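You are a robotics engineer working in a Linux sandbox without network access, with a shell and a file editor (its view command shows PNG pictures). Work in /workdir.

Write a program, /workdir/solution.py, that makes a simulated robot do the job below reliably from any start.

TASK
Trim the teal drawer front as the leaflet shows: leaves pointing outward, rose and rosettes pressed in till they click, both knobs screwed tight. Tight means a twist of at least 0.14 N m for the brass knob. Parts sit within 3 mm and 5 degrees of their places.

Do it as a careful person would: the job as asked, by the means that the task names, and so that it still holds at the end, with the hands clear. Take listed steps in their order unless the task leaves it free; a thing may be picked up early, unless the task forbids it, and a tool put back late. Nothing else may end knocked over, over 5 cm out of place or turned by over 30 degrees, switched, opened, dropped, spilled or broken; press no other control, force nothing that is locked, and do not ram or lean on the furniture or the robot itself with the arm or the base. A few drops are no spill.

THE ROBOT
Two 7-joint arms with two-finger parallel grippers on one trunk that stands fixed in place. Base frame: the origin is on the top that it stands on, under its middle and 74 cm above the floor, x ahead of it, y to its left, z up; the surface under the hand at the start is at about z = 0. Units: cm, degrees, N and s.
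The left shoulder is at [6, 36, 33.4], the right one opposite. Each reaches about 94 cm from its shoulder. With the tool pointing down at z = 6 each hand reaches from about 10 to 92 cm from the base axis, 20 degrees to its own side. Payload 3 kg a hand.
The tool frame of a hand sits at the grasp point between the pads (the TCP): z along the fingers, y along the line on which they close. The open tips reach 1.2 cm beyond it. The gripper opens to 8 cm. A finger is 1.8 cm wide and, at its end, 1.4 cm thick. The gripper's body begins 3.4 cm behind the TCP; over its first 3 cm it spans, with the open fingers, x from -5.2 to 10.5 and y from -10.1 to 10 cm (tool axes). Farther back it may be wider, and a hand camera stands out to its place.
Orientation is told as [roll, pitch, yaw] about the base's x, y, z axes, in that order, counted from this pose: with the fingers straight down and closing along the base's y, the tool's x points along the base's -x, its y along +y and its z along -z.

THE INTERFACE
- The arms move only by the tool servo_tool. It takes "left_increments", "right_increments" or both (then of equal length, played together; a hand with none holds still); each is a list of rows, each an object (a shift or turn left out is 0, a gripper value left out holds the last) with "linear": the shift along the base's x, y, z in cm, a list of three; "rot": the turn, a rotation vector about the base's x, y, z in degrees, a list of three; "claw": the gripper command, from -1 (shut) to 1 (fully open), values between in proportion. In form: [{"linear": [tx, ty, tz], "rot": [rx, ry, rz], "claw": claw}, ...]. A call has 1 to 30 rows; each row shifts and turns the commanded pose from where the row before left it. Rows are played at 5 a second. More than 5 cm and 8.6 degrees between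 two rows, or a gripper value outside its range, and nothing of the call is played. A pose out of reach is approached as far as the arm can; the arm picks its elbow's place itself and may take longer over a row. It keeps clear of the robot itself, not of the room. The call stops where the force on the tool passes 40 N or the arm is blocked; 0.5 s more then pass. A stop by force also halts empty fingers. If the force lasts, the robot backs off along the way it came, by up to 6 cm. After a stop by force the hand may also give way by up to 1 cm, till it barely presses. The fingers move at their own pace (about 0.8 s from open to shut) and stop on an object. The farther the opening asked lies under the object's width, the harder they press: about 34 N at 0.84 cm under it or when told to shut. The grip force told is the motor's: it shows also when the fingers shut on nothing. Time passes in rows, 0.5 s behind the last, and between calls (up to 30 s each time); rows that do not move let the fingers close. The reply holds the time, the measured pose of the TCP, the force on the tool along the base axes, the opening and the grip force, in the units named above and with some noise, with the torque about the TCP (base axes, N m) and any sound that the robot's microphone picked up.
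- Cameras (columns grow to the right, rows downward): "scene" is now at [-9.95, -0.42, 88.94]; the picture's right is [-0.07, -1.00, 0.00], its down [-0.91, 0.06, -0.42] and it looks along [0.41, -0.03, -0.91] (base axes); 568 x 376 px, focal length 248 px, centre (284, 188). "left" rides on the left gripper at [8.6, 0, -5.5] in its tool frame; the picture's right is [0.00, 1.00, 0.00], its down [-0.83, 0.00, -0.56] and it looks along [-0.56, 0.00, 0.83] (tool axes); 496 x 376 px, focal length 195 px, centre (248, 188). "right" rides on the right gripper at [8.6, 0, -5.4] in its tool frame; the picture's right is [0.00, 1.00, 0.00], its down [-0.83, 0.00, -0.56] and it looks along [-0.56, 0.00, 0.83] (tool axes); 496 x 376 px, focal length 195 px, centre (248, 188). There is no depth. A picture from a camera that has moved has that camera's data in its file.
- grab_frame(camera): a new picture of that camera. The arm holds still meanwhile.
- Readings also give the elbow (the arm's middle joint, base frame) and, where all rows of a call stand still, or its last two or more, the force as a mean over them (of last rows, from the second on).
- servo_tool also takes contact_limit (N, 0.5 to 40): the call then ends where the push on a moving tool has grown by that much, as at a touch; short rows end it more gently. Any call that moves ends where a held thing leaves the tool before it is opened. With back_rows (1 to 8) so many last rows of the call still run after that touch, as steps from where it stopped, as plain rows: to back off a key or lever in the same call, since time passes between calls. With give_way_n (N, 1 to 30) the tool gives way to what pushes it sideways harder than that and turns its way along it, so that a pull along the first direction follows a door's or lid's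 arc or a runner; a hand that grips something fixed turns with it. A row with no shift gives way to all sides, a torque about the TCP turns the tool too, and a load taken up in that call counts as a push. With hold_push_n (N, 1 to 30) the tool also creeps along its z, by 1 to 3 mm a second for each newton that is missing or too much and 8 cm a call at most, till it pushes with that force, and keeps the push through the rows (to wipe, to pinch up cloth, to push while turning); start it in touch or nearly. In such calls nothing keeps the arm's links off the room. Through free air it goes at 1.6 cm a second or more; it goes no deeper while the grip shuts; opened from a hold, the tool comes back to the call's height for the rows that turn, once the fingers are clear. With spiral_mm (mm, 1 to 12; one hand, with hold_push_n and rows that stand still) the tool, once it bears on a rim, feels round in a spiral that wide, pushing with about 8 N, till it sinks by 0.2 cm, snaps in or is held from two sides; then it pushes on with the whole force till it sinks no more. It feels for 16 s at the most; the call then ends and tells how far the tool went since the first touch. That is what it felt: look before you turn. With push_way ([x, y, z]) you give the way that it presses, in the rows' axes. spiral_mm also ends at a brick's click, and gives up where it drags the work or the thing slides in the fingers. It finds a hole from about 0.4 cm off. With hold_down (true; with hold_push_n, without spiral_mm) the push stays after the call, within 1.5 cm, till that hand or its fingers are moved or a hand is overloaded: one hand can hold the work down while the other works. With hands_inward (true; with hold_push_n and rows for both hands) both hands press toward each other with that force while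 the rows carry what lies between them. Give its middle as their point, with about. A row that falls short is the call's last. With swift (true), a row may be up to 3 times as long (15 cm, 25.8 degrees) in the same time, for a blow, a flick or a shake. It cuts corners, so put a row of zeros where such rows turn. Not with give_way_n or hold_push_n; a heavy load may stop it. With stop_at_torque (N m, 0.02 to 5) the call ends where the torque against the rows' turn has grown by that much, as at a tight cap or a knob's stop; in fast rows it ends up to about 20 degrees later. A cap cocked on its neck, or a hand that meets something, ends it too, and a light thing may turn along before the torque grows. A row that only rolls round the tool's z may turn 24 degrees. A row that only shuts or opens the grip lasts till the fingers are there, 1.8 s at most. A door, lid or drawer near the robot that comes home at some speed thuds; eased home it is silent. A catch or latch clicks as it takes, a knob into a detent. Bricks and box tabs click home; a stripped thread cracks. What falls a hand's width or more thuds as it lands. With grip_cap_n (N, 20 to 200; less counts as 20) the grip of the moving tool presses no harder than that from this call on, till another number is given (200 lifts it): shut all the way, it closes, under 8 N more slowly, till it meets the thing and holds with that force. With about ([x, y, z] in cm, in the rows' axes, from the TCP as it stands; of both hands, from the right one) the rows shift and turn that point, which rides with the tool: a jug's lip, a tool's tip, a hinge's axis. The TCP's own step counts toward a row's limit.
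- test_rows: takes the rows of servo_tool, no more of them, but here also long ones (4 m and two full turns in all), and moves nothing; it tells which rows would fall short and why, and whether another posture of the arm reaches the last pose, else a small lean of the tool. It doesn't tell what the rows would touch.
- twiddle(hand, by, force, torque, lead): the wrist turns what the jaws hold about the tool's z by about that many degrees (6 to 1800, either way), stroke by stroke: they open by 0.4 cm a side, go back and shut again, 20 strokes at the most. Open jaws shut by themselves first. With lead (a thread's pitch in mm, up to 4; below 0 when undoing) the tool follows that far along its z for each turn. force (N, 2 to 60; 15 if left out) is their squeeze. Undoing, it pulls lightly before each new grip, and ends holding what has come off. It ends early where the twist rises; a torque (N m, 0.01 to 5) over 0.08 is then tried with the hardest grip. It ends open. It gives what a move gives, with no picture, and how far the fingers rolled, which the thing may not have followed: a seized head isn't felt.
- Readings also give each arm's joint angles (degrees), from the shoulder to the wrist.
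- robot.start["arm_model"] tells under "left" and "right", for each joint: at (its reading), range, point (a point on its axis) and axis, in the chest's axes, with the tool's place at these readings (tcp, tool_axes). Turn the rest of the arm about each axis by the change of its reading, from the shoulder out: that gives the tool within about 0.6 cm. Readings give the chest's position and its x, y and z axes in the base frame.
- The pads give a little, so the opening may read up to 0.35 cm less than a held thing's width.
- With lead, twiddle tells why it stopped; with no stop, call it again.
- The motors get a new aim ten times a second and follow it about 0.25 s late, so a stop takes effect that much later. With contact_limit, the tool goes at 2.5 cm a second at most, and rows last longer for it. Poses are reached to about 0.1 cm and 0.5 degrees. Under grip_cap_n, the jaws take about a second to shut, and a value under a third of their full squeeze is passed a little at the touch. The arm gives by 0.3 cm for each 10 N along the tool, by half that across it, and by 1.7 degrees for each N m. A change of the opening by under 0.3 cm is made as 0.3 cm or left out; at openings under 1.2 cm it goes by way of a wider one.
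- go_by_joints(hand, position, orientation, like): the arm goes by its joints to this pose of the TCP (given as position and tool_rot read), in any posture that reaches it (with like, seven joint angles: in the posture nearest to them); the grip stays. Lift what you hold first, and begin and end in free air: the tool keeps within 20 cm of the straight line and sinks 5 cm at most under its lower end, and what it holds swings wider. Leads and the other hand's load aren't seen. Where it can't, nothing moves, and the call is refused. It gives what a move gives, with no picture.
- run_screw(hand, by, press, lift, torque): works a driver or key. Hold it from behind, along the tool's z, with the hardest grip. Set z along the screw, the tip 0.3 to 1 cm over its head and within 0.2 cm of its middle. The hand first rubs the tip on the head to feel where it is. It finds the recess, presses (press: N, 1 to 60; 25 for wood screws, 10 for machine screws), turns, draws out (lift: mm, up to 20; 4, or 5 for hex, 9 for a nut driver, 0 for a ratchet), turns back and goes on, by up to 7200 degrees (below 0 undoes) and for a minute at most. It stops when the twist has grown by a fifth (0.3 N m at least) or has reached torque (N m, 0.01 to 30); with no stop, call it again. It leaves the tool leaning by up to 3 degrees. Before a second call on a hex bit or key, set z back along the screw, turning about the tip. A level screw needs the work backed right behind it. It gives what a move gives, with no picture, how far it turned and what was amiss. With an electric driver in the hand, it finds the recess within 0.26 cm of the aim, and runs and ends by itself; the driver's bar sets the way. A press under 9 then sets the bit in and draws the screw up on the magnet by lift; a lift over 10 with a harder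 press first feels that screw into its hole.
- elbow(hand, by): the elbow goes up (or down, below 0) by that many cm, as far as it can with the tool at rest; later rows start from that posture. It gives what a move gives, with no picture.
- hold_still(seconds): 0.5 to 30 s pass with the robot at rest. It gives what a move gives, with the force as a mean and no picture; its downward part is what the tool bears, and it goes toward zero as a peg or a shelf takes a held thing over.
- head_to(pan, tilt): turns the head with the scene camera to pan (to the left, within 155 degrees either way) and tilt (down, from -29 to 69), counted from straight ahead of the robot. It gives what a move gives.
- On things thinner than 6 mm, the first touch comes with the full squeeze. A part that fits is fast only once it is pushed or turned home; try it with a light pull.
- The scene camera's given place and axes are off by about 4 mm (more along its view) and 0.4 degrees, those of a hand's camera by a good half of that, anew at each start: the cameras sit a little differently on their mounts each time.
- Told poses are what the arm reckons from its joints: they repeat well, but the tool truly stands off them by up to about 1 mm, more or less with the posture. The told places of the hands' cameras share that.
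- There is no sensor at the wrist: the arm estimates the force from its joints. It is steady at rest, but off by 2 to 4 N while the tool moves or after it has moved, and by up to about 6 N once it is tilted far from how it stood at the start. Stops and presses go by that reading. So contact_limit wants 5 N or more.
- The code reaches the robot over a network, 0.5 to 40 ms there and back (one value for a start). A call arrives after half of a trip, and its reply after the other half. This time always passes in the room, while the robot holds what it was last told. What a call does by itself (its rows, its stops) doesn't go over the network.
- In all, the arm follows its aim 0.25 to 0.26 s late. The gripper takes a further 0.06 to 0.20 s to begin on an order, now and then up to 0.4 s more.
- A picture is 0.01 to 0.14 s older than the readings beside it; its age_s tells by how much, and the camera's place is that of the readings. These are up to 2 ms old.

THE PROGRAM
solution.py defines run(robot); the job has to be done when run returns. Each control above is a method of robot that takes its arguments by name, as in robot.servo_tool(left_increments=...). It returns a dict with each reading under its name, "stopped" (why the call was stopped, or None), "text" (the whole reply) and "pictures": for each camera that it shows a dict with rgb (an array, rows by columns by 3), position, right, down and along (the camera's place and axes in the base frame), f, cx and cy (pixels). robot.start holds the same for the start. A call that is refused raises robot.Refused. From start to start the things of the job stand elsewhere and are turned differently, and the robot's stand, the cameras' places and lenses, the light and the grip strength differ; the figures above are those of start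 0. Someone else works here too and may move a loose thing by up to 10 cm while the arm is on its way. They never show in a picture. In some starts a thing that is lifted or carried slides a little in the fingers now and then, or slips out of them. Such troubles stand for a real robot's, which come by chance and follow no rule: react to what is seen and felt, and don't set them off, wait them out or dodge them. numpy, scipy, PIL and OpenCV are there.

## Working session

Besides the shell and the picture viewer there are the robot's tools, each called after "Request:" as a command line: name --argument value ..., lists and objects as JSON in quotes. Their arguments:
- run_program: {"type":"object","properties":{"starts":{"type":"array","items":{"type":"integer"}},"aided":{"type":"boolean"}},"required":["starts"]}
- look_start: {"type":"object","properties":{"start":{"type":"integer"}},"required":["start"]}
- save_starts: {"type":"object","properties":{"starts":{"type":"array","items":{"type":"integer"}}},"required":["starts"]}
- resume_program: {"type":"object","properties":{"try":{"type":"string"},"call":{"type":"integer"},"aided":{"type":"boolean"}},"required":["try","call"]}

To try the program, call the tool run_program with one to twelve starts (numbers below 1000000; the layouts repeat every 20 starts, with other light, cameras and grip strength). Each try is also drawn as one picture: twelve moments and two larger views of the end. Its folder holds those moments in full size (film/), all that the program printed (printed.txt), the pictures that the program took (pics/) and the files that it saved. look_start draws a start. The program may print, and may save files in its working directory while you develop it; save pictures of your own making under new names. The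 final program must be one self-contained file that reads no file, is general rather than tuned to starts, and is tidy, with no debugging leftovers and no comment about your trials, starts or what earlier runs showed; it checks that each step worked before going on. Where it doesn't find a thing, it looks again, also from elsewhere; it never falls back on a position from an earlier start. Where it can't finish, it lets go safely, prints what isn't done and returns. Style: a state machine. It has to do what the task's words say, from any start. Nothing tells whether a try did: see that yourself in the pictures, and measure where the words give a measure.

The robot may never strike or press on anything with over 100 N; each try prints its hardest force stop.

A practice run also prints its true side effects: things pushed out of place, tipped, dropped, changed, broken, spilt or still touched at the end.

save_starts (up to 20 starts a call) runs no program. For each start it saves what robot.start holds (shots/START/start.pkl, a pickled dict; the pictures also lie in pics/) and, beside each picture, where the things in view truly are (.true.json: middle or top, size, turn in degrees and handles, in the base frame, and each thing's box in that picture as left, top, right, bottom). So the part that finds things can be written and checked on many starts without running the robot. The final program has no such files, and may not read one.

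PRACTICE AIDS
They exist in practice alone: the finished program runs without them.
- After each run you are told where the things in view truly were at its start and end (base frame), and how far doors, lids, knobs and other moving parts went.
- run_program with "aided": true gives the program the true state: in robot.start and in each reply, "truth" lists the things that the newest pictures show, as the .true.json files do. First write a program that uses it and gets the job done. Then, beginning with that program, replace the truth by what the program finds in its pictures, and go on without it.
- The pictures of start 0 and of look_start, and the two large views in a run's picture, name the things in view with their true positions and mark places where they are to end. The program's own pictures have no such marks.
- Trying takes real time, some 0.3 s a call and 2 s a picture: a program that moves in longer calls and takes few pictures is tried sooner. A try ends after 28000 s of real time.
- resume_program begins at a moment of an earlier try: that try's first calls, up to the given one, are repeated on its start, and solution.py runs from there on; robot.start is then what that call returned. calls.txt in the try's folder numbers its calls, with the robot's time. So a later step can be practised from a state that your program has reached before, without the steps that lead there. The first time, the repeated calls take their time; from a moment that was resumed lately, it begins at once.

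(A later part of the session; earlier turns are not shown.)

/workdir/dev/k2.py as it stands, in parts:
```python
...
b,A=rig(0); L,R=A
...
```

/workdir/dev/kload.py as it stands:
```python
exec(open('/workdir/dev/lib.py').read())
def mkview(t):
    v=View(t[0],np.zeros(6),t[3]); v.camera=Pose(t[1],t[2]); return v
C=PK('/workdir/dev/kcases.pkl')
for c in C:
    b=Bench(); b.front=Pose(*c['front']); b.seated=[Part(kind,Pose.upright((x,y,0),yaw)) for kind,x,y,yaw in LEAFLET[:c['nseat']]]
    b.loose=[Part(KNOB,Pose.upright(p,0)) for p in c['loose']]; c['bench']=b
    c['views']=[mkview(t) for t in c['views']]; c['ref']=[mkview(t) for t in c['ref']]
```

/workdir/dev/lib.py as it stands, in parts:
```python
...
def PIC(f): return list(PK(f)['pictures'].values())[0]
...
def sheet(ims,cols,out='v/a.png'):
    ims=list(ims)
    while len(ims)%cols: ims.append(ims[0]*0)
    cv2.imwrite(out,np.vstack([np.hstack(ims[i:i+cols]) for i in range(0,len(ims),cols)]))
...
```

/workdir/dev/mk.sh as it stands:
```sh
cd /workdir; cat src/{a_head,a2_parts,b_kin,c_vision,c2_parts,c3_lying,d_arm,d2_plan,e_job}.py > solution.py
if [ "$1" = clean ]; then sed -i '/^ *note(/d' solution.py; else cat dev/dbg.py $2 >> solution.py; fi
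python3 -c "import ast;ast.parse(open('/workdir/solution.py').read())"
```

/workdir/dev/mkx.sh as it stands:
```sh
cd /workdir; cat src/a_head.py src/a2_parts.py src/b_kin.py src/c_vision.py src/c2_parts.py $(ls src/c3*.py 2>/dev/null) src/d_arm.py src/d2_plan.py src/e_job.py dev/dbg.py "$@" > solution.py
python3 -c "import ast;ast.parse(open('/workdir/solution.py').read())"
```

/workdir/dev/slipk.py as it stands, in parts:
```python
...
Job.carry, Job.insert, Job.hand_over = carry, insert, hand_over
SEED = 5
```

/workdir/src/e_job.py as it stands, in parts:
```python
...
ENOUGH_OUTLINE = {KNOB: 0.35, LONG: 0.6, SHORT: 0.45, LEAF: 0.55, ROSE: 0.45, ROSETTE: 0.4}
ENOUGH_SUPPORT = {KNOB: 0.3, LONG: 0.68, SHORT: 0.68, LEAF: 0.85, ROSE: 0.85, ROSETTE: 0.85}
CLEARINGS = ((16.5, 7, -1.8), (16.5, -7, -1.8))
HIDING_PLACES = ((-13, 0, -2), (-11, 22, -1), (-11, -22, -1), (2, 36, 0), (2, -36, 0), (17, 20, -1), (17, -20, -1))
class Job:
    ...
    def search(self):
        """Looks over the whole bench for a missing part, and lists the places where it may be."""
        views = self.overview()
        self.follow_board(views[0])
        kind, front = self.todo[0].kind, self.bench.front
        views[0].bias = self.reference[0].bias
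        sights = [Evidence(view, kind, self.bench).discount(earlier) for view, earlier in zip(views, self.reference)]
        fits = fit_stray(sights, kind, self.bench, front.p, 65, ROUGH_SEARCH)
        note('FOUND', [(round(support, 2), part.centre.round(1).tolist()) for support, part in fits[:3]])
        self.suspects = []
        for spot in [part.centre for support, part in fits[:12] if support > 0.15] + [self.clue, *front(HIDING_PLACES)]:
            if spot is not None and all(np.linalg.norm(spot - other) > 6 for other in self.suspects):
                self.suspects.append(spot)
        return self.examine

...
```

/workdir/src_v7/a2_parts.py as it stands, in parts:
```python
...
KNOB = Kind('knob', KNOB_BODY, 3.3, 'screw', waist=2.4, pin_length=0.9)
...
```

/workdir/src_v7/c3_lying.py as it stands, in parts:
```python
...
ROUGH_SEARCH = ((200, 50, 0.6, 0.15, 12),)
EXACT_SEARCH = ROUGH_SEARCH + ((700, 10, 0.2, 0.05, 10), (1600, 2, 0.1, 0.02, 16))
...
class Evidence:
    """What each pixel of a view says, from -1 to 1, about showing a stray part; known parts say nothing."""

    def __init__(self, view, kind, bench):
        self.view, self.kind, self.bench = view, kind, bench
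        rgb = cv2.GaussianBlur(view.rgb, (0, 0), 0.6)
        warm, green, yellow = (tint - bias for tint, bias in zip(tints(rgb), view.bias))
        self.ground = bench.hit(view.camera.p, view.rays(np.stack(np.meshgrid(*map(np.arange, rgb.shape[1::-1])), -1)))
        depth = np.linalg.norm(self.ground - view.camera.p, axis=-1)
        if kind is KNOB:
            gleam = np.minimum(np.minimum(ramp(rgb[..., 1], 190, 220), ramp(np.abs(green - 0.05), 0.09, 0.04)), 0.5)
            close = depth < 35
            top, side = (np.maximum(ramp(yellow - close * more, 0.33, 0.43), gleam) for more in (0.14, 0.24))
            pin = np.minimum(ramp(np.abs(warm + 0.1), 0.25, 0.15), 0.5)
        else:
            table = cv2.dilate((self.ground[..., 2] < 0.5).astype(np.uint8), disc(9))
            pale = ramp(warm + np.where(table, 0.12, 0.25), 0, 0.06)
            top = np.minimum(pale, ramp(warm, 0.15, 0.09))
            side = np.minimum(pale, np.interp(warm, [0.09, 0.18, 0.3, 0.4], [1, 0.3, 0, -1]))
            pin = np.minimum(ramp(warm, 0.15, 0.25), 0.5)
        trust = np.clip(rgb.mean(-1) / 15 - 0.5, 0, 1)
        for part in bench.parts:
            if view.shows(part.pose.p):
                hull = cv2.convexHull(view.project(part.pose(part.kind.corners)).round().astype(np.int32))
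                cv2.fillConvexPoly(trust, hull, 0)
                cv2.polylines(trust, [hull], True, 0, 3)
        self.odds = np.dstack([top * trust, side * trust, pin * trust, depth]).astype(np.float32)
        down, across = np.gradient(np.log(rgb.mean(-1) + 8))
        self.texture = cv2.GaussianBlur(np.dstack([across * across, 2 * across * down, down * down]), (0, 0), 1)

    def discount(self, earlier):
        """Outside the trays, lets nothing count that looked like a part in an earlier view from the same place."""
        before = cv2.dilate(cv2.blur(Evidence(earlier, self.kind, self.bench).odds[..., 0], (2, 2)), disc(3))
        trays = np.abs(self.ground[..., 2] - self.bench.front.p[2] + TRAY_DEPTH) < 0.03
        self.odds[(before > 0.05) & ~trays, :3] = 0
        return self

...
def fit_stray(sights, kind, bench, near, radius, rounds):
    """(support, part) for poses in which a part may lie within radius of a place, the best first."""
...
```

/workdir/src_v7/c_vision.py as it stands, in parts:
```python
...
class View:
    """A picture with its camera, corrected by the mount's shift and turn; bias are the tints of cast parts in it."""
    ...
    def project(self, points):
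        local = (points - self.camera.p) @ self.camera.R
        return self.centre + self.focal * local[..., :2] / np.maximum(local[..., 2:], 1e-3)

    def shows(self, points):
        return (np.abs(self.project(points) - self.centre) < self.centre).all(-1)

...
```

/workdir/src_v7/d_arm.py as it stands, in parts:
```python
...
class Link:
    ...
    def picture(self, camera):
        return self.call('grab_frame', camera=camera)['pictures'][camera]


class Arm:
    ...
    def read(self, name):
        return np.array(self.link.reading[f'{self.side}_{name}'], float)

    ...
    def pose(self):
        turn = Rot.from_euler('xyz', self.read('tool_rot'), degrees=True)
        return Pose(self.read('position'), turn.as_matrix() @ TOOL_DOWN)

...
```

View /workdir/v/a.png

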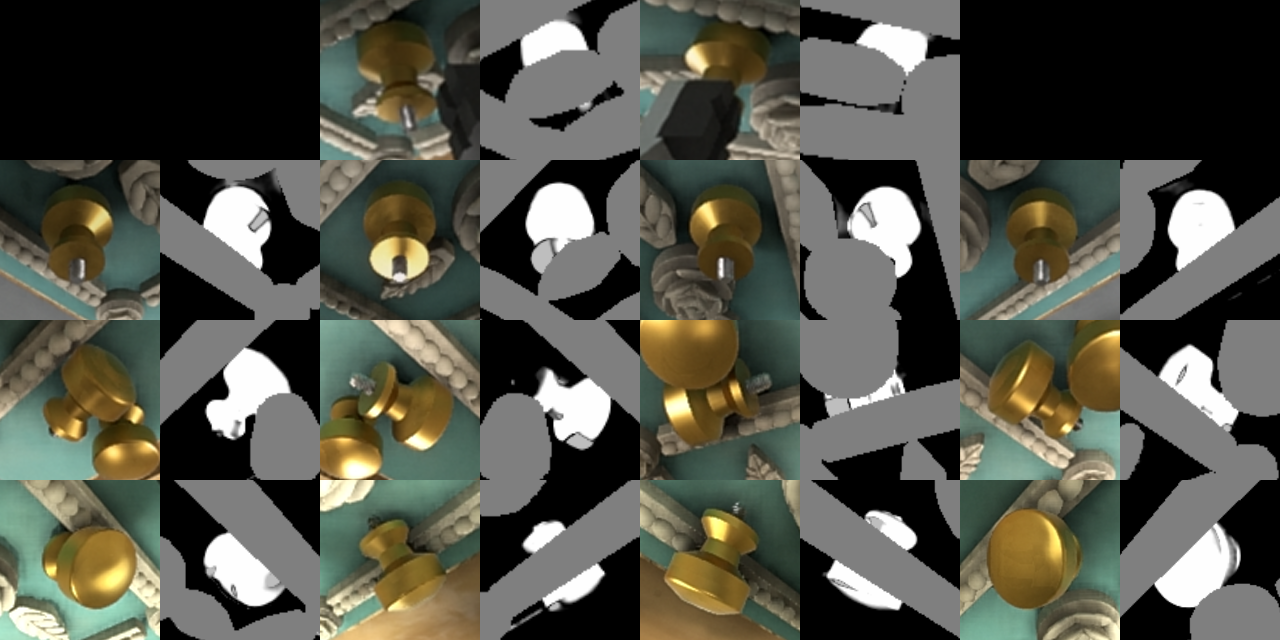

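```bash
cd /workdir; export OMP_NUM_THREADS=1; python3 - <<'E'
s=open('src/c3_lying.py').read()
old=s[s.index("        for part in bench.parts:\n            if view.shows(part.pose.p):"):s.index("        self.odds = np.dstack")]
new='''        brass = (top > 0.5) & (kind is KNOB)
        for part in bench.parts:
            if view.shows(part.pose.p):
                hull = cv2.convexHull(view.project(part.pose(part.kind.corners)).round().astype(np.int32))
                beside = cv2.polylines(cv2.fillConvexPoly(np.ones_like(trust), hull, 0), [hull], True, 0, 3)
                trust *= beside if part.kind is KNOB else np.maximum(beside, brass)
'''
s=s.replace(old,new).replace("about showing a stray part; known parts say nothing.","about showing a stray part; known parts say nothing.")
open('src/c3_lying.py','w').write(s)
E
cat > dev/kt.py <<'E'
exec(open('/workdir/dev/kload.py').read())
if len(sys.argv)>2: exec(open(sys.argv[2]).read())
for c in C[int(sys.argv[1])::2]:
    t=c['truth']; b=c['bench']
    if c['rough']:
        S=[Evidence(v,KNOB,b).discount(r) for v,r in zip(c['views'],c['ref'])]; fits=fit_stray(S,KNOB,b,b.front.p,65,ROUGH_SEARCH)
    else:
        S=[Evidence(v,KNOB,b) for v in c['views']]; fits=fit_stray(S,KNOB,b,c['was'][1],7,EXACT_SEARCH)
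    o=[]
    for s,p in fits[:1 if c['rough'] or not c['hit'] else 2]:
        m=p.pose(np.array([0,0,1.2])); o.append('%.2f d%.1f t%d'%(s,np.linalg.norm(m-t['centre']) if t else 99,np.degrees(np.arccos(np.clip(p.pose.R[2,2],-1,1)))))
    print('R' if c['rough'] else 'E' if c['hit'] else 'F',c['d'][6:8]+c['d'][-2:],c['line'],'was %.2f'%c['was'][0],'T',t and t['tilt'],'|',' | '.join(o),flush=True)
E
time (python3 dev/kt.py 0 > v/k0.txt & python3 dev/kt.py 1 > v/k1.txt; wait); sort v/k0.txt v/k1.txt | paste - - 
```

```text
E 2921 1028 was 0.33 T 78 | 0.46 d0.2 t75 | 0.45 d0.1 t69	E 2923 1294 was 0.56 T 78 | 0.55 d0.1 t75 | 0.55 d0.1 t78
E 2924 2579 was 0.53 T 107 | 0.53 d0.2 t110 | 0.45 d1.2 t1	E 2926 918 was 0.65 T 78 | 0.65 d0.2 t83 | 0.65 d0.2 t76
E 2926 959 was 0.66 T 78 | 0.65 d0.2 t75 | 0.46 d1.1 t179	E 2929 1022 was 0.50 T 180 | 0.51 d0.2 t179 | 0.36 d1.0 t2
E 2930 970 was 0.68 T 180 | 0.67 d0.1 t178 | 0.47 d1.0 t0	E 2932 1138 was 0.62 T 78 | 0.63 d0.1 t77 | 0.45 d1.1 t179
E 2934 1088 was 0.61 T 78 | 0.61 d0.2 t79 | 0.43 d0.8 t165	E 2937 2684 was 0.56 T 86 | 0.57 d0.4 t52 | 0.53 d0.4 t76
E 2937 2723 was 0.49 T 107 | 0.53 d0.5 t110 | 0.45 d0.7 t126	E 2937 2769 was 0.35 T 125 | 0.37 d1.0 t133 | 0.32 d1.5 t145
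E 2937 3149 was 0.53 T 78 | 0.53 d0.2 t77 | 0.35 d0.8 t179	E 2938 1171 was 0.47 T 94 | 0.47 d0.0 t95 | 0.33 d0.6 t122
E 2938 1214 was 0.46 T 89 | 0.47 d0.1 t92 | 0.34 d0.6 t120	E 3220 518 was 0.48 T 78 | 0.48 d0.1 t81 | 0.48 d0.1 t80
E 3220 635 was 0.13 T 180 | 0.37 d3.9 t98 | 0.33 d3.2 t11	E 3220 650 was 0.14 T 180 | 0.25 d0.4 t178 | 0.24 d0.1 t157
E 3220 788 was 0.44 T 180 | 0.53 d0.2 t179 | 0.50 d1.0 t5	E 3220 838 was 0.64 T 180 | 0.63 d0.1 t178 | 0.43 d1.0 t1
E 3220 851 was 0.62 T 180 | 0.62 d0.2 t179 | 0.43 d1.0 t0	E 3221 500 was 0.45 T 180 | 0.47 d0.1 t178 | 0.35 d1.0 t1
E 3221 627 was 0.38 T 78 | 0.49 d0.3 t76 | 0.48 d0.2 t76	E 3221 663 was 0.37 T 78 | 0.48 d0.2 t69 | 0.47 d0.3 t78
E 3221 697 was 0.35 T 78 | 0.52 d0.3 t74 | 0.51 d0.3 t73	E 3221 738 was 0.60 T 78 | 0.61 d0.1 t75 | 0.61 d0.1 t75
E 3221 852 was 0.49 T 94 | 0.49 d0.1 t98 | 0.34 d0.4 t122	E 3222 459 was 0.60 T 78 | 0.59 d0.1 t79 | 0.33 d0.9 t74
E 3222 584 was 0.47 T 78 | 0.47 d0.2 t79 | 0.34 d1.1 t178	E 3223 480 was 0.58 T 42 | 0.59 d0.2 t38 | 0.37 d1.4 t179
E 3223 591 was 0.34 T 94 | 0.46 d0.1 t93 | 0.46 d0.1 t94	E 3223 622 was 0.29 T 94 | 0.40 d0.2 t95 | 0.36 d0.9 t179
E 3224 461 was 0.47 T 51 | 0.47 d0.2 t56 | 0.46 d0.2 t50	E 3224 571 was 0.40 T 94 | 0.50 d0.2 t98 | 0.41 d0.6 t1
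E 3225 492 was 0.55 T 89 | 0.55 d0.2 t95 | 0.47 d1.0 t2	E 3225 620 was 0.30 T 39 | 0.52 d0.4 t36 | 0.52 d0.8 t1
E 3226 467 was 0.49 T 110 | 0.51 d0.2 t112 | 0.50 d0.2 t113	E 3226 597 was 0.61 T 180 | 0.65 d0.1 t179 | 0.52 d1.0 t0
E 3227 563 was 0.46 T 180 | 0.56 d0.1 t178 | 0.46 d1.0 t0	E 3227 682 was 0.31 T 113 | 0.51 d0.3 t120 | 0.50 d0.3 t120
F 2921 1147 was 0.26 T 78 | 0.28 d27.2 t178	F 2921 1292 was 0.25 T 78 | 0.27 d27.2 t179
F 2921 1435 was 0.27 T 78 | 0.27 d27.5 t178	F 2921 1447 was 0.38 T 78 | 0.38 d35.4 t179
F 3220 731 was 0.23 T 180 | 0.26 d33.0 t179	F 3223 752 was 0.22 T 94 | 0.22 d29.8 t112
F 3225 716 was 0.27 T 39 | 0.29 d36.5 t74	F 3225 765 was 0.32 T 39 | 0.33 d26.8 t178
F 3225 774 was 0.36 T 39 | 0.35 d30.2 t1	F 3225 805 was 0.32 T 39 | 0.34 d37.4 t179
R 2921 1016 was 0.31 T 78 | 0.43 d1.5 t166	R 2923 1275 was 0.32 T 78 | 0.31 d0.2 t34
R 2924 2569 was 0.43 T 107 | 0.45 d1.4 t6	R 2926 904 was 0.60 T 78 | 0.56 d0.8 t55
R 2926 943 was 0.59 T 78 | 0.55 d0.8 t47	R 2929 1008 was 0.15 T 180 | 0.17 d0.3 t178
R 2930 956 was 0.16 T 180 | 0.17 d0.6 t177	R 2932 1124 was 0.74 T 78 | 0.74 d0.8 t2
R 2934 1078 was 0.72 T 78 | 0.73 d0.3 t61	R 2937 2674 was 0.30 T 86 | 0.29 d1.4 t165
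R 2937 2707 was 0.20 T 107 | 0.20 d1.4 t162	R 2937 2753 was 0.17 T 125 | 0.16 d1.3 t162
R 2937 3139 was 0.53 T 78 | 0.51 d0.9 t25	R 2938 1154 was 0.28 T 94 | 0.27 d0.6 t32
R 2938 1197 was 0.27 T 89 | 0.27 d1.5 t143	R 3220 498 was 0.22 T 78 | 0.21 d0.2 t75
R 3220 624 was 0.05 T 90 | 0.44 d0.8 t177	R 3220 777 was 0.42 T 180 | 0.41 d0.1 t172
R 3220 826 was 0.31 T 180 | 0.32 d1.0 t0	R 3221 477 was 0.20 T 180 | 0.19 d0.3 t177
R 3221 616 was 0.22 T 78 | 0.28 d0.4 t93	R 3221 652 was 0.24 T 78 | 0.35 d1.7 t147
R 3221 685 was 0.15 T 78 | 0.33 d0.9 t131	R 3221 722 was 0.41 T 78 | 0.40 d1.4 t49
R 3221 841 was 0.33 T 94 | 0.27 d1.8 t173	R 3222 449 was 0.59 T 78 | 0.60 d0.7 t3
R 3222 572 was 0.29 T 78 | 0.28 d1.1 t112	R 3223 470 was 0.47 T 42 | 0.46 d0.3 t30
R 3223 579 was 0.24 T 94 | 0.34 d1.7 t177	R 3223 610 was 0.20 T 94 | 0.30 d1.1 t153
R 3224 451 was 0.32 T 51 | 0.31 d0.5 t38	R 3224 556 was 0.06 T 94 | 0.11 d1.2 t156
R 3225 479 was 0.40 T 89 | 0.41 d1.0 t174	R 3225 608 was 0.05 T 39 | 0.47 d1.4 t178
R 3226 448 was 0.31 T 110 | 0.30 d0.2 t125	R 3226 583 was 0.38 T 180 | 0.41 d0.4 t176
R 3227 553 was 0.28 T 180 | 0.41 d0.8 t178	R 3227 670 was 0.32 T 113 | 0.47 d0.3 t131
real	3m36.628s
user	6m7.409s
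sys	0m11.388s
```

```bash
cd /workdir; sed -i 's/ENOUGH_SUPPORT = {KNOB: 0.3,/ENOUGH_SUPPORT = {KNOB: 0.34,/' src/e_job.py; n=$(grep -n "TROUBLE grasp" runs/032_start20/log.txt | head -1 | cut -d: -f1); sed -n "$((n-11)),$((n))p" runs/032_start20/log.txt | cut -c1-230; awk -v n=$n 'NR>n && /^PLAN|^EXAM|^TROU|^FEEL/' runs/032_start20/log.txt | head -4 | cut -c1-200; grep -h "^PLAN rosette5" runs/0{25,28,29,32}_start*/log.txt | grep -- "-33\.\|-34\." | grep " 20\.[0-9]* -3" | cut -c1-110; grep -l "falls short" runs/0[23]*/printed.txt | tr '\n' ' '
```

```text
COST 4.0
PLAN rosette5 left [ 20.45 -33.63   2.7 ] [-0.22 -0.13  1.6 ] yaw -150 lean 15 w 3.0 second None seat  berth [31.9  7.5  3.3] cpu 51
178  307.4 servo l 19.19 -12.46 9.77 | 0.1 -7.6 179.8 F -0.5 -0.3 0.0 g 4.28 0.0   
179  308.1 servo l 20.14 -10.7 9.77 | 0.2 -7.5 179.8 F -0.9 -1.0 0.5 g 4.28 0.0   
180  310.5 go_by l 34.64 -31.44 9.95 | -0.2 -15.2 -150.1 F -1.5 -0.9 1.0 g 4.28 0.0 [28, 64, 52, 79, -36, 56, -70]  
181  312.2 servo l 20.25 -33.82 10.07 | 0.3 -14.6 -149.6 F -0.2 0.2 0.8 g 4.28 0.1   
182   picture p033_rosette5
HOVER [-0.12  0.04  0.  ] 0.1 0.8
183  313.2 servo l 20.21 -33.78 9.43 | 0.2 -14.6 -149.7 F -0.1 0.1 2.3 g 4.28 0.0   
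184  313.9 servo l 20.22 -33.78 9.44 | 0.3 -14.6 -149.7 F 0.0 0.0 2.1 g 4.28 0.0   
185  314.6 servo l 20.22 -33.78 9.43 | 0.3 -14.6 -149.7 F -0.1 -0.1 2.3 g 4.28 0.1   
TROUBLE grasp rosette5 Trouble('the left arm falls short of [ 20. -34.   7.]')
EXAMINED 3 [(1.64, [20.42, -33.48, 3.29], 2), (1.59, [20.44, -33.48, 3.37], 10)] ('TRUTH', [20.5, -33.5, 3.3], -90.0, 0, [1.9, 4.6])
PLAN rosette5 left [ 20.44 -33.47   2.7 ] [-0.01  0.    1.76] yaw 180 lean 25 w 3.0 second None seat  berth [31.9  7.5  3.3] cpu 66
FEEL 0.02
PLAN rosette6 right [ 20.47 -40.64   2.7 ] [-0.25  0.    1.6 ] yaw -180 lean 15 w 3.0 second None seat  berth [ 31.7 -12.5   3.3] cpu 77
PLAN rosette5 left [ 20.45 -33.66   2.75] [-0.01 -0.    1.76] yaw -150 lean 25 w 3.0 second None seat  berth [
PLAN rosette5 left [ 20.47 -33.46   2.73] [-0.01 -0.    1.76] yaw -150 lean 25 w 3.0 second None seat  berth [
PLAN rosette5 left [ 20.56 -33.56   2.78] [-0.22 -0.13  1.6 ] yaw -150 lean 15 w 3.0 second None seat  berth [
PLAN rosette5 left [ 20.33 -33.43   2.78] [-0.01 -0.    1.76] yaw 165 lean 25 w 3.0 second None seat  berth [3
PLAN rosette5 left [ 20.43 -33.64   2.68] [-0.01 -0.    1.76] yaw -150 lean 25 w 3.0 second None seat  berth [
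PLAN rosette5 left [ 20.61 -33.46   2.76] [-0.22 -0.13  1.6 ] yaw -150 lean 15 w 3.0 second None seat  berth [
PLAN rosette5 left [ 20.45 -33.52   2.76] [-0.01  0.    1.76] yaw -180 lean 25 w 3.0 second None seat  berth [
PLAN rosette5 left [ 20.45 -33.63   2.7 ] [-0.22 -0.13  1.6 ] yaw -150 lean 15 w 3.0 second None seat  berth [
PLAN rosette5 left [ 20.44 -33.47   2.7 ] [-0.01  0.    1.76] yaw 180 lean 25 w 3.0 second None seat  berth [3
runs/022_start20/printed.txt runs/022_start23/printed.txt runs/025_start48/printed.txt runs/029_start38/printed.txt runs/032_start20/printed.txt 
```

```bash
cd /workdir; cat src/b_kin.py
```

```text
# ---------------------------------------------------------------- the arm's model

def segment_distance(points, a, b):
    t = np.clip((points - a) @ (b - a) / max((b - a) @ (b - a), 1e-9), 0, 1)
    return np.linalg.norm(points - a - t[:, None] * (b - a), axis=1)


class Chain:
    """Kinematics of one arm, for choosing postures and joint paths."""

    JOINT_MARGINS = np.array([12, 10, 12, 4, 5, 4, 10.0])
    SEEDS = ((20, 0, 125, 0, 35), (15, -45, 155, -145, -20), (15, 45, 155, 145, -20), (20, 0, 130, 0, 105),
             (20, 0, 130, 80, 80), (20, 0, 130, -80, 80), (30, 0, 110, 145, 45), (30, 0, 110, -145, 45))

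    def __init__(self, model, chest, bench):
        self.at = np.array(model['at'], float)
        self.low, self.high = np.array(model['range'], float).T
        self.points = np.array(model['point']) + chest
        self.axes = unit(np.array(model['axis'], float))
        self.cross = np.array([np.cross(np.eye(3), a) for a in self.axes])
        self.cross_squared = self.cross @ self.cross
        self.tool = Pose(np.array(model['tcp']) + chest, Rot.from_matrix(np.array(model['tool_axes']).T).as_matrix())
        self.shoulder = self.points[0]
        self.obstacles, self.bench = [MAST], bench

    def forward(self, q):
        """The tool's pose, and a point on each joint's axis with that axis."""
        angles = np.radians(q - self.at)[:, None, None]
        turns = np.eye(3) + np.sin(angles) * self.cross + (1 - np.cos(angles)) * self.cross_squared
        R, t = np.eye(3), np.zeros(3)
        points, axes = np.empty((7, 3)), np.empty((7, 3))
        for i in range(7):
            points[i], axes[i] = R @ self.points[i] + t, R @ self.axes[i]
            R = R @ turns[i]
            t = points[i] - R @ self.points[i]
        return Pose(t, R) @ self.tool, points, axes

    def jacobian(self, q):
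        tool, joints, axes = self.forward(q)
        return tool, np.vstack([np.cross(axes, tool.p - joints).T, 20 * axes.T])

    def limbs(self, q):
        """Capsules (two ends and a radius) round column, shoulder, upper arm, elbow, forearm and wrist."""
        tool, joints, axes = self.forward(q)
        shoulder, upper, elbow, wrist = joints[[0, 2, 3, 4]]
        return [(shoulder * [1, 1, 0], shoulder, 7), (shoulder - 6.5 * axes[1], shoulder + 6.5 * axes[1], 6.5),
                (shoulder, upper, 6), (elbow - 6 * axes[3], elbow + 6 * axes[3], 6.5), (elbow, wrist, 7),
                (tool(-24 * UP), tool(-12 * UP), 5.5)]

    def clearance(self, q):
        """Least gap from hand and forearm to the arm's own root and the obstacles, and from its wrist to the bench."""
        tool, joints, axes = self.forward(q)
        elbow, wrist = joints[[3, 4]]
        forearm = unit(elbow - wrist)
        balls = np.vstack([tool(HAND_CORNERS), tool(np.outer([-8, -16, -24], UP)),
                           wrist - 8.5 * axes[5] + np.outer([0, 7, 14], forearm), wrist + 6 * axes[5], elbow])
        radii = np.r_[np.full(len(HAND_CORNERS), 1.0), np.full(3, 5.5), np.full(4, 4.5), 10]
        gaps = [(segment_distance(balls, a, b) - radius - radii)[:-1] for a, b, radius in self.limbs(q)[:3]]
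        gaps += [segment_distance(balls, a, b) - radius - radii for a, b, radius in self.obstacles]
        gaps.append(self.bench.gap(balls[-7:]) - radii[-7:] - 1.5)
        return min(gap.min() for gap in gaps)

    def strain(self, q):
        """Cost of a posture: near its joints' ends, a singularity or an obstacle, or with the elbow swung out."""
        ends = (np.exp((self.low - q) / self.JOINT_MARGINS) + np.exp((q - self.high) / self.JOINT_MARGINS)).sum()
        swung = 1e-5 * q[2] ** 2 + (q[1] * np.sin(np.radians(q[2])) / 45) ** 2
        stiffness = np.linalg.svd(self.jacobian(q)[1], compute_uv=False)[-1]
        return 3 * ends + swung + (3 / (stiffness + 0.3)) ** 2 + np.exp(min(5, (2.7 - self.clearance(q)) / 1.2))

    def solve(self, goal, seed, easing=0):
        """Joint angles near seed for a tool pose, eased along the self-motion; None if out of reach."""
        q = np.clip(seed, self.low + 1, self.high - 1)
        stride = 6.0
        for _ in range(40 + 3 * easing):
            tool, jacobian = self.jacobian(q)
            error = np.r_[goal.p - tool.p, 20 * np.radians(tool.turn_to(goal))]
            size = np.linalg.norm(error)
            damped = jacobian @ jacobian.T + (0.01 + 0.3 * size) * np.eye(6)
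            step = np.degrees(jacobian.T @ np.linalg.solve(damped, error))
            step /= max(1, np.abs(step).max() / 15)
            if size < 0.3 and easing and stride > 1:
                easing -= 1
                free = np.linalg.svd(jacobian)[2][6] * stride
                best = min((0, 1, -1), key=lambda way: self.strain(q + step + way * free))
                step += best * free
                stride *= 1 if best else 0.5
            elif size < 0.01:
                return q
            q = np.clip(q + step, self.low + 0.5, self.high - 0.5)
        return None

    def follow(self, q, *goals):
        """The postures of straight moves from posture q through the goals; none if the arm falls short."""
        path = [q]
        for goal in goals:
            start = self.forward(path[-1])[0]
            count = int(max(np.linalg.norm(goal.p - start.p) / 2.5, np.linalg.norm(start.turn_to(goal)) / 10)) + 1
            for step in range(1, count + 1):
                path.append(self.solve(start.toward(goal, step / count), path[-1]))
                if path[-1] is None or np.abs(path[-1] - path[-2]).max() > 25:
                    return []
        return path

    def effort(self, path):
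        return max(map(self.strain, path), default=np.inf)

    def stations(self, hover, work):
        """(strain, posture) at hover, best first, for an arm that is to go straight on to work."""
        offset = work(-20 * UP) - self.shoulder
        bearing = np.degrees(np.arctan2(offset[1], offset[0])) * self.axes[0][2]
        seeds = [np.array([bearing - twist, lean, twist, *rest, 0.0]) for lean, twist, *rest in self.SEEDS]
        found = []
        for seed in sorted(seeds, key=lambda q: -self.forward(q)[0].R[:, 2] @ work.R[:, 2])[:3]:
            tool, _, axes = self.forward(seed)
            middle = (self.low[6] + self.high[6]) / 2
            seed[6] = middle + wrap(tool.turn_to(work) @ axes[6] - middle)
            q = self.solve(hover.toward(work, 0.5), seed, easing=25)
            if q is not None and not (abs(q[4]) > 90 and q[1] < 0):
                path = self.follow(q, work, hover)
                found += [(self.effort(path), path[-1])] if path else []
        return sorted(found, key=lambda station: station[0])
```

```bash
cd /workdir; sed -i 's/^SEED = 5/SEED = 5/' dev/slipk.py; bash dev/mkx.sh dev/slipk.py
```

```text
(no output)
```

Request:
run_program --starts '[21,23,25,28,31]' --aided true

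```text
start 21: the program ran to its end; ended at 1998 s after 1029 calls; force stops 0; side effects: none; picture: runs/033_start21/film.png
truly, at the start (base frame, cm): long beaded moulding middle [28.5, 31.0, 3.0], turned 0.0 degrees; long beaded moulding middle [28.5, 26.0, 3.0], turned 0.0 degrees; short beaded moulding middle [24.5, 21.0, 3.0], turned 0.0 degrees; short beaded moulding middle [24.5, 16.0, 3.0], turned 0.0 degrees; cast leaf middle [35.3, 21.0, 2.9], turned 0.0 degrees; cast leaf middle [35.3, 16.0, 2.9], turned 0.0 degrees; small cast rosette middle [20.5, -31.5, 3.3], turned -90.0 degrees; small cast rosette middle [28.0, -31.5, 3.3], turned -90.0 degrees; large cast rose middle [28.0, -38.5, 3.6], turned -90.0 degrees; brass knob middle [35.5, -31.5, 3.9], turned -90.0 degrees; brass knob middle [35.5, -38.5, 3.9], turned -90.0 degrees; drawer front leaflet middle [61.0, -7.5, 13.3], turned -90.0 degrees; trim carrying board middle [32.5, -7.5, 1.4], turned -90.0 degrees
truly, at the end (base frame, cm): long beaded moulding middle [20.1, -7.5, 3.6], turned -90.0 degrees; long beaded moulding middle [32.1, -7.5, 3.6], turned 90.0 degrees; short beaded moulding middle [26.1, 2.5, 3.6], turned -179.0 degrees; short beaded moulding middle [26.1, -17.5, 3.6], turned -180.0 degrees; cast leaf middle [26.1, -2.1, 3.5], turned 90.0 degrees; cast leaf middle [26.1, -13.0, 3.5], turned -90.0 degrees; small cast rosette middle [20.1, -17.5, 3.9], turned -90.0 degrees; small cast rosette middle [32.1, -17.5, 3.9], turned -90.0 degrees; small cast rosette middle [32.1, 2.5, 3.9], turned -89.0 degrees; small cast rosette middle [20.1, 2.5, 3.9], turned -90.0 degrees; large cast rose middle [26.1, -7.5, 4.2], turned -90.0 degrees; brass knob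 middle [7.8, -24.8, 1.3], turned 66.0 degrees; brass knob middle [26.1, 7.7, 4.5], turned 78.0 degrees
carry: dev drop
examine: a knob is nowhere to be seen
examine: a knob is nowhere to be seen
examine: a knob is nowhere to be seen
carry: dev drop
grasp: the fingers missed the knob
Not done: the knob at [0.0, -15.2] cm from the middle of the front.

start 23: the program ran to its end; ended at 1303 s after 605 calls; force stops 0; side effects: none; picture: runs/033_start23/film.png
truly, at the start (base frame, cm): long beaded moulding middle [28.5, 41.0, 3.0], turned 0.0 degrees; long beaded moulding middle [28.5, 36.0, 3.0], turned 0.0 degrees; short beaded moulding middle [24.5, 31.0, 3.0], turned 0.0 degrees; short beaded moulding middle [24.5, 26.0, 3.0], turned 0.0 degrees; cast leaf middle [35.3, 31.0, 2.9], turned 0.0 degrees; cast leaf middle [35.3, 26.0, 2.9], turned 0.0 degrees; small cast rosette middle [20.5, -21.5, 3.3], turned -90.0 degrees; small cast rosette middle [20.5, -28.5, 3.3], turned -90.0 degrees; small cast rosette middle [20.5, -35.5, 3.3], turned -90.0 degrees; small cast rosette middle [28.0, -21.5, 3.3], turned -90.0 degrees; large cast rose middle [28.0, -28.5, 3.6], turned -90.0 degrees; brass knob middle [35.5, -21.5, 3.9], turned -90.0 degrees; brass knob middle [35.5, -28.5, 3.9], turned -90.0 degrees; drawer front leaflet middle [61.4, 1.4, 13.3], turned -91.0 degrees; trim carrying board middle [32.5, 2.5, 1.4], turned -90.0 degrees; drawer front middle [26.0, 2.5, 2.4], turned -90.0 degrees
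truly, at the end (base frame, cm): long beaded moulding middle [32.1, 2.5, 3.6], turned -90.0 degrees; long beaded moulding middle [20.0, 2.6, 3.6], turned -90.0 degrees; short beaded moulding middle [26.1, 12.6, 3.6], turned 180.0 degrees; short beaded moulding middle [26.0, -7.4, 3.6], turned 180.0 degrees; cast leaf middle [26.1, 8.0, 3.5], turned 89.0 degrees; cast leaf middle [26.0, -2.9, 3.5], turned -90.0 degrees; small cast rosette middle [20.0, -7.4, 3.9], turned -90.0 degrees; small cast rosette middle [32.1, 12.5, 3.9], turned -91.0 degrees; small cast rosette middle [32.0, -7.5, 3.9], turned -91.0 degrees; small cast rosette middle [20.1, 12.6, 3.9], turned -90.0 degrees; large cast rose middle [26.0, 2.6, 4.2], turned -91.0 degrees; brass knob middle [26.1, 17.8, 4.5], turned -124.0 degrees; brass knob middle [26.0, -12.6, 4.5], turned -85.0 degrees
carry: dev drop
carry: dev drop

start 25: the program ran to its end; ended at 1311 s after 621 calls; force stops 0; side effects: none; picture: runs/033_start25/film.png
truly, at the start (base frame, cm): long beaded moulding middle [33.5, 41.0, 3.0], turned 0.0 degrees; long beaded moulding middle [33.5, 36.0, 3.0], turned 0.0 degrees; short beaded moulding middle [29.5, 31.0, 3.0], turned 0.0 degrees; short beaded moulding middle [29.5, 26.0, 3.0], turned 0.0 degrees; cast leaf middle [40.3, 31.0, 2.9], turned 0.0 degrees; cast leaf middle [40.3, 26.0, 2.9], turned 0.0 degrees; small cast rosette middle [25.5, -21.5, 3.3], turned -90.0 degrees; small cast rosette middle [25.5, -28.5, 3.3], turned -90.0 degrees; small cast rosette middle [25.5, -35.5, 3.3], turned -90.0 degrees; small cast rosette middle [33.0, -21.5, 3.3], turned -90.0 degrees; large cast rose middle [33.0, -28.5, 3.6], turned -90.0 degrees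; brass knob middle [40.5, -21.5, 3.9], turned -90.0 degrees; brass knob middle [40.5, -28.5, 3.9], turned -90.0 degrees; drawer front leaflet middle [66.0, 2.5, 13.3], turned -90.0 degrees; trim carrying board middle [37.5, 2.5, 1.4], turned -90.0 degrees
truly, at the end (base frame, cm): long beaded moulding middle [37.1, 2.5, 3.6], turned -90.0 degrees; long beaded moulding middle [25.1, 2.5, 3.6], turned 90.0 degrees; short beaded moulding middle [31.1, 12.5, 3.6], turned 180.0 degrees; short beaded moulding middle [31.0, -7.5, 3.6], turned 180.0 degrees; cast leaf middle [31.1, 7.9, 3.5], turned 90.0 degrees; cast leaf middle [31.0, -3.0, 3.5], turned -90.0 degrees; small cast rosette middle [37.1, 12.5, 3.9], turned -91.0 degrees; small cast rosette middle [25.1, 12.5, 3.9], turned -91.0 degrees; small cast rosette middle [37.0, -7.5, 3.9], turned -91.0 degrees; small cast rosette middle [25.0, -7.5, 3.9], turned -91.0 degrees; large cast rose middle [31.1, 2.5, 4.2], turned -90.0 degrees; brass knob middle [31.1, 17.7, 4.5], turned 129.0 degrees; brass knob middle [31.0, -12.7, 4.5], turned -89.0 degrees
lift: the part slipped out of the right hand
carry: dev drop
carry: dev drop

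start 28: the program ran to its end; ended at 1578 s after 727 calls; force stops 0; side effects: none; picture: runs/033_start28/film.png
truly, at the start (base frame, cm): long beaded moulding middle [28.5, 36.0, 3.0], turned 0.0 degrees; long beaded moulding middle [28.5, 31.0, 3.0], turned 0.0 degrees; short beaded moulding middle [24.5, 26.0, 3.0], turned 0.0 degrees; short beaded moulding middle [24.5, 21.0, 3.0], turned 0.0 degrees; cast leaf middle [35.4, 26.0, 2.9], turned 0.0 degrees; cast leaf middle [35.4, 21.0, 2.9], turned 0.0 degrees; small cast rosette middle [20.5, -26.5, 3.3], turned -90.0 degrees; small cast rosette middle [20.5, -33.5, 3.3], turned -90.0 degrees; small cast rosette middle [28.0, -26.5, 3.3], turned -90.0 degrees; large cast rose middle [28.0, -33.5, 3.6], turned -90.0 degrees; brass knob middle [35.5, -26.5, 3.9], turned -90.0 degrees; brass knob middle [35.5, -33.5, 3.9], turned -90.0 degrees; drawer front leaflet middle [61.0, -2.5, 13.3], turned -90.0 degrees; trim carrying board middle [32.5, -2.5, 1.4], turned -90.0 degrees
truly, at the end (base frame, cm): long beaded moulding middle [32.0, -2.6, 3.6], turned 90.0 degrees; long beaded moulding middle [20.0, -2.5, 3.6], turned 90.0 degrees; short beaded moulding middle [26.0, -12.6, 3.6], turned 0.0 degrees; short beaded moulding middle [26.1, 7.5, 3.6], turned -1.0 degrees; cast leaf middle [26.0, 2.9, 3.5], turned 90.0 degrees; cast leaf middle [26.0, -8.0, 3.5], turned -90.0 degrees; small cast rosette middle [20.0, -12.5, 3.9], turned -90.0 degrees; small cast rosette middle [32.1, 7.4, 3.9], turned -97.0 degrees; small cast rosette middle [32.0, -12.6, 3.9], turned -90.0 degrees; small cast rosette middle [20.1, 7.5, 3.9], turned -90.0 degrees; large cast rose middle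 [26.0, -2.6, 4.2], turned -90.0 degrees; brass knob middle [26.1, 12.6, 4.5], turned 114.0 degrees; brass knob middle [26.0, -17.8, 4.5], turned -83.0 degrees
grasp: the left arm falls short of [ 20. -34.   7.]
lift: the part slipped out of the right hand
carry: the part slipped out of the right hand
carry: dev drop
carry: dev drop

start 31: the program ran to its end; ended at 1350 s after 628 calls; force stops 0; side effects: none; picture: runs/033_start31/film.png
truly, at the start (base frame, cm): long beaded moulding middle [33.5, 31.0, 3.0], turned 0.0 degrees; long beaded moulding middle [33.5, 26.0, 3.0], turned 0.0 degrees; short beaded moulding middle [29.5, 21.0, 3.0], turned 0.0 degrees; short beaded moulding middle [29.5, 16.0, 3.0], turned 0.0 degrees; cast leaf middle [40.4, 21.0, 2.9], turned 0.0 degrees; cast leaf middle [40.4, 16.0, 2.9], turned 0.0 degrees; small cast rosette middle [25.5, -31.5, 3.3], turned -90.0 degrees; small cast rosette middle [25.5, -38.5, 3.3], turned -90.0 degrees; small cast rosette middle [25.5, -45.5, 3.3], turned -90.0 degrees; small cast rosette middle [33.0, -31.5, 3.3], turned -90.0 degrees; large cast rose middle [33.0, -38.5, 3.6], turned -90.0 degrees; brass knob middle [40.5, -31.5, 3.9], turned -90.0 degrees; brass knob middle [40.5, -38.5, 3.9], turned -90.0 degrees; drawer front leaflet middle [66.0, -7.5, 13.3], turned -90.0 degrees; trim carrying board middle [37.5, -7.5, 1.4], turned -90.0 degrees; drawer front middle [31.0, -7.5, 2.4], turned -90.0 degrees
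truly, at the end (base frame, cm): long beaded moulding middle [25.1, -7.5, 3.6], turned 90.0 degrees; long beaded moulding middle [37.0, -7.6, 3.6], turned -90.0 degrees; short beaded moulding middle [31.0, -17.6, 3.6], turned -180.0 degrees; short beaded moulding middle [31.1, 2.5, 3.6], turned 0.0 degrees; cast leaf middle [31.0, -2.1, 3.5], turned 90.0 degrees; cast leaf middle [31.0, -13.0, 3.5], turned -90.0 degrees; small cast rosette middle [25.0, -17.5, 3.9], turned -90.0 degrees; small cast rosette middle [37.0, -17.6, 3.9], turned -91.0 degrees; small cast rosette middle [37.1, 2.4, 3.9], turned -90.0 degrees; small cast rosette middle [25.1, 2.5, 3.9], turned -90.0 degrees; large cast rose middle [31.0, -7.6, 4.2], turned -90.0 degrees; brass knob middle [31.0, -22.8, 4.5], turned 73.0 degrees; brass knob middle [31.1, 7.6, 4.5], turned 123.0 degrees
carry: dev drop
carry: the part slipped out of the left hand
carry: dev drop
```

```bash
cd /workdir; export OMP_NUM_THREADS=1; grep -n "DROP\|FOUND\|EXAMINED" runs/033_start21/log.txt | head -4 | cut -c1-200; cat src/a_head.py | sed -n 1,200p | grep -n "MAST\|HAND_CORNERS\|def tool_frame" -A2 | head -40; python3 - <<'E'
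exec(open('dev/lib.py').read())
ims=[]
for d,p in (('033_start21',(7.8,-24.8,1.3)),('029_start24',(5.1,25.1,1.4)),('029_start37',(-3,-26.2,1.3))):
    L=open(f'runs/{d}/log.txt').read().split('\n')
    i=[k for k,l in enumerate(L) if l.startswith('FOUND') and np.linalg.norm(np.array(eval(l[6:])[0][1])-p)<2][0]
    n=[l.split()[-1] for l in L[:i] if ' picture ' in l][-3]
    v=View(PIC(f'runs/{d}/{n}.pkl')); q=v.project(np.array(p)); r=70; size=400; s=size/2/r
    ims.append(cv2.warpAffine(v.picture['rgb'][...,::-1].copy(),np.array([[s,0,size/2-s*q[0]],[0,s,size/2-s*q[1]]]),(size,size),flags=cv2.INTER_CUBIC))
sheet(ims,3)
E
```

```text
471:DROP knob [  1.1 -16.9   8.3]
483:FOUND [(0.06, [8.3, -23.9, 2.6]), (0.06, [7.8, -25.1, 1.8]), (0.06, [8.4, -24.0, 1.8])]
496:EXAMINED 4 [(-0.31, [38.1, -24.85, 7.4], 162), (-0.33, [36.42, -25.37, 4.56], 120)] ('TRUTH', [35.5, -38.5, 3.9], -90.0, 0, [1.8, 6.0])
517:EXAMINED 4 [] 
22:HAND_CORNERS = np.array([(0, 0, FINGERTIP), (10.6, 1.2, -5.2), (10.6, -1.2, -5.2), (10.6, 0, -8), (-5.3, 0, -4.4),
23-                         *product((1.9, -1.9), (10.1, -10.1), (-3.4, -11.5)), (0, -8, -18)])
24:MAST = (np.zeros(3), np.array([-8.0, 0, 90]), 5)
25-
26-FRONT_SIZE = np.array([17.4, 36.0])
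--
46:def tool_frame(yaw, lean=0.0, roll=0.0):
47-    """Fingers down and turned by yaw; a positive lean tips the hand toward its camera's side."""
48-    return Rot.from_euler('ZXY', [yaw, roll, -lean], degrees=True).as_matrix() @ TOOL_DOWN
```

View /workdir/v/a.png

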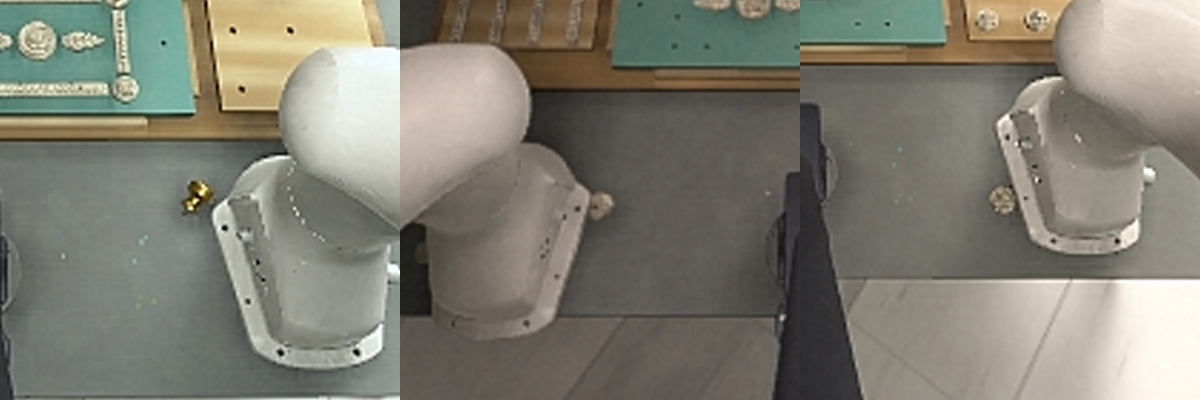

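```bash
cd /workdir; python3 - <<'E'
s=open('src/e_job.py').read()
old="""        for spot in [part.centre for support, part in fits[:12] if support > 0.15] + [self.clue, *front(HIDING_PLACES)]:
"""
new="""        likely = [part.centre for support, part in fits[:12] if support >= min(0.15, fits[0][0])]
        for spot in (*likely, self.clue, *front(HIDING_PLACES)):
"""
assert old in s; open('src/e_job.py','w').write(s.replace(old,new))
s=open('src/c3_lying.py').read()
old='''"""What each pixel of a view says, from -1 to 1, about showing a stray part; known parts say nothing."""'''
new='''"""What each pixel of a view says, from -1 to 1, about showing a stray part.

    Where a known part stands it says nothing, unless brass shows in front of a cast one.
    """'''
assert old in s; open('src/c3_lying.py','w').write(s.replace(old,new))
E
bash dev/mk.sh clean; diff dev/clean_v7.py solution.py; cp solution.py dev/clean_v8.py; awk 'length>120' solution.py | wc -l; sed -n 1,21p solution.py; grep -n "#" solution.py | grep -v "# ------"
```

```text
715c715,718
<     """What each pixel of a view says, from -1 to 1, about showing a stray part; known parts say nothing."""
---
>     """What each pixel of a view says, from -1 to 1, about showing a stray part.
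> 
>     Where a known part stands it says nothing, unless brass shows in front of a cast one.
>     """
734a738
>         brass = (top > 0.5) & (kind is KNOB)
738,739c742,743
<                 cv2.fillConvexPoly(trust, hull, 0)
<                 cv2.polylines(trust, [hull], True, 0, 3)
---
>                 beside = cv2.polylines(cv2.fillConvexPoly(np.ones_like(trust), hull, 0), [hull], True, 0, 3)
>                 trust *= beside if part.kind is KNOB else np.maximum(beside, brass)
1293c1297
< ENOUGH_SUPPORT = {KNOB: 0.38, LONG: 0.68, SHORT: 0.68, LEAF: 0.85, ROSE: 0.85, ROSETTE: 0.85}
---
> ENOUGH_SUPPORT = {KNOB: 0.34, LONG: 0.68, SHORT: 0.68, LEAF: 0.85, ROSE: 0.85, ROSETTE: 0.85}
1752c1756,1757
<         for spot in [part.centre for support, part in fits[:12] if support > 0.15] + [self.clue, *front(HIDING_PLACES)]:
---
>         likely = [part.centre for support, part in fits[:12] if support >= min(0.15, fits[0][0])]
>         for spot in (*likely, self.clue, *front(HIDING_PLACES)):
0
"""Trims the teal drawer front with a rose, two leaves, four rosettes, four mouldings and two knobs.

Lengths are in cm, angles in degrees, forces in N; places are in the robot's base frame unless noted.
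"""

import heapq
from contextlib import suppress
from copy import copy
from dataclasses import dataclass, replace
from itertools import islice, product

import cv2
import numpy as np
from scipy.optimize import least_squares
from scipy.spatial import ConvexHull, KDTree
from scipy.spatial.transform import Rotation as Rot

HANDS = ('left', 'right')
UP = np.array([0.0, 0.0, 1.0])
TOOL_DOWN = np.diag([-1.0, 1.0, -1.0])
FINGERTIP = 1.2
182:# The leaflet's steps in their order: kind, place on the front (x across it, y along it) and turn.
239:        self.front = Pose.upright((200, 0, FRONT_HEIGHT), 0)  # out of reach, till it is found
665:# Rounds of a pose search: points on the part, poses kept, first and last stride, and steps.
1330:    # ---- helpers
1409:    # ---- getting ready
1470:    # ---- one part
1723:    # ---- when something went wrong
1785:    # ---- the end
```

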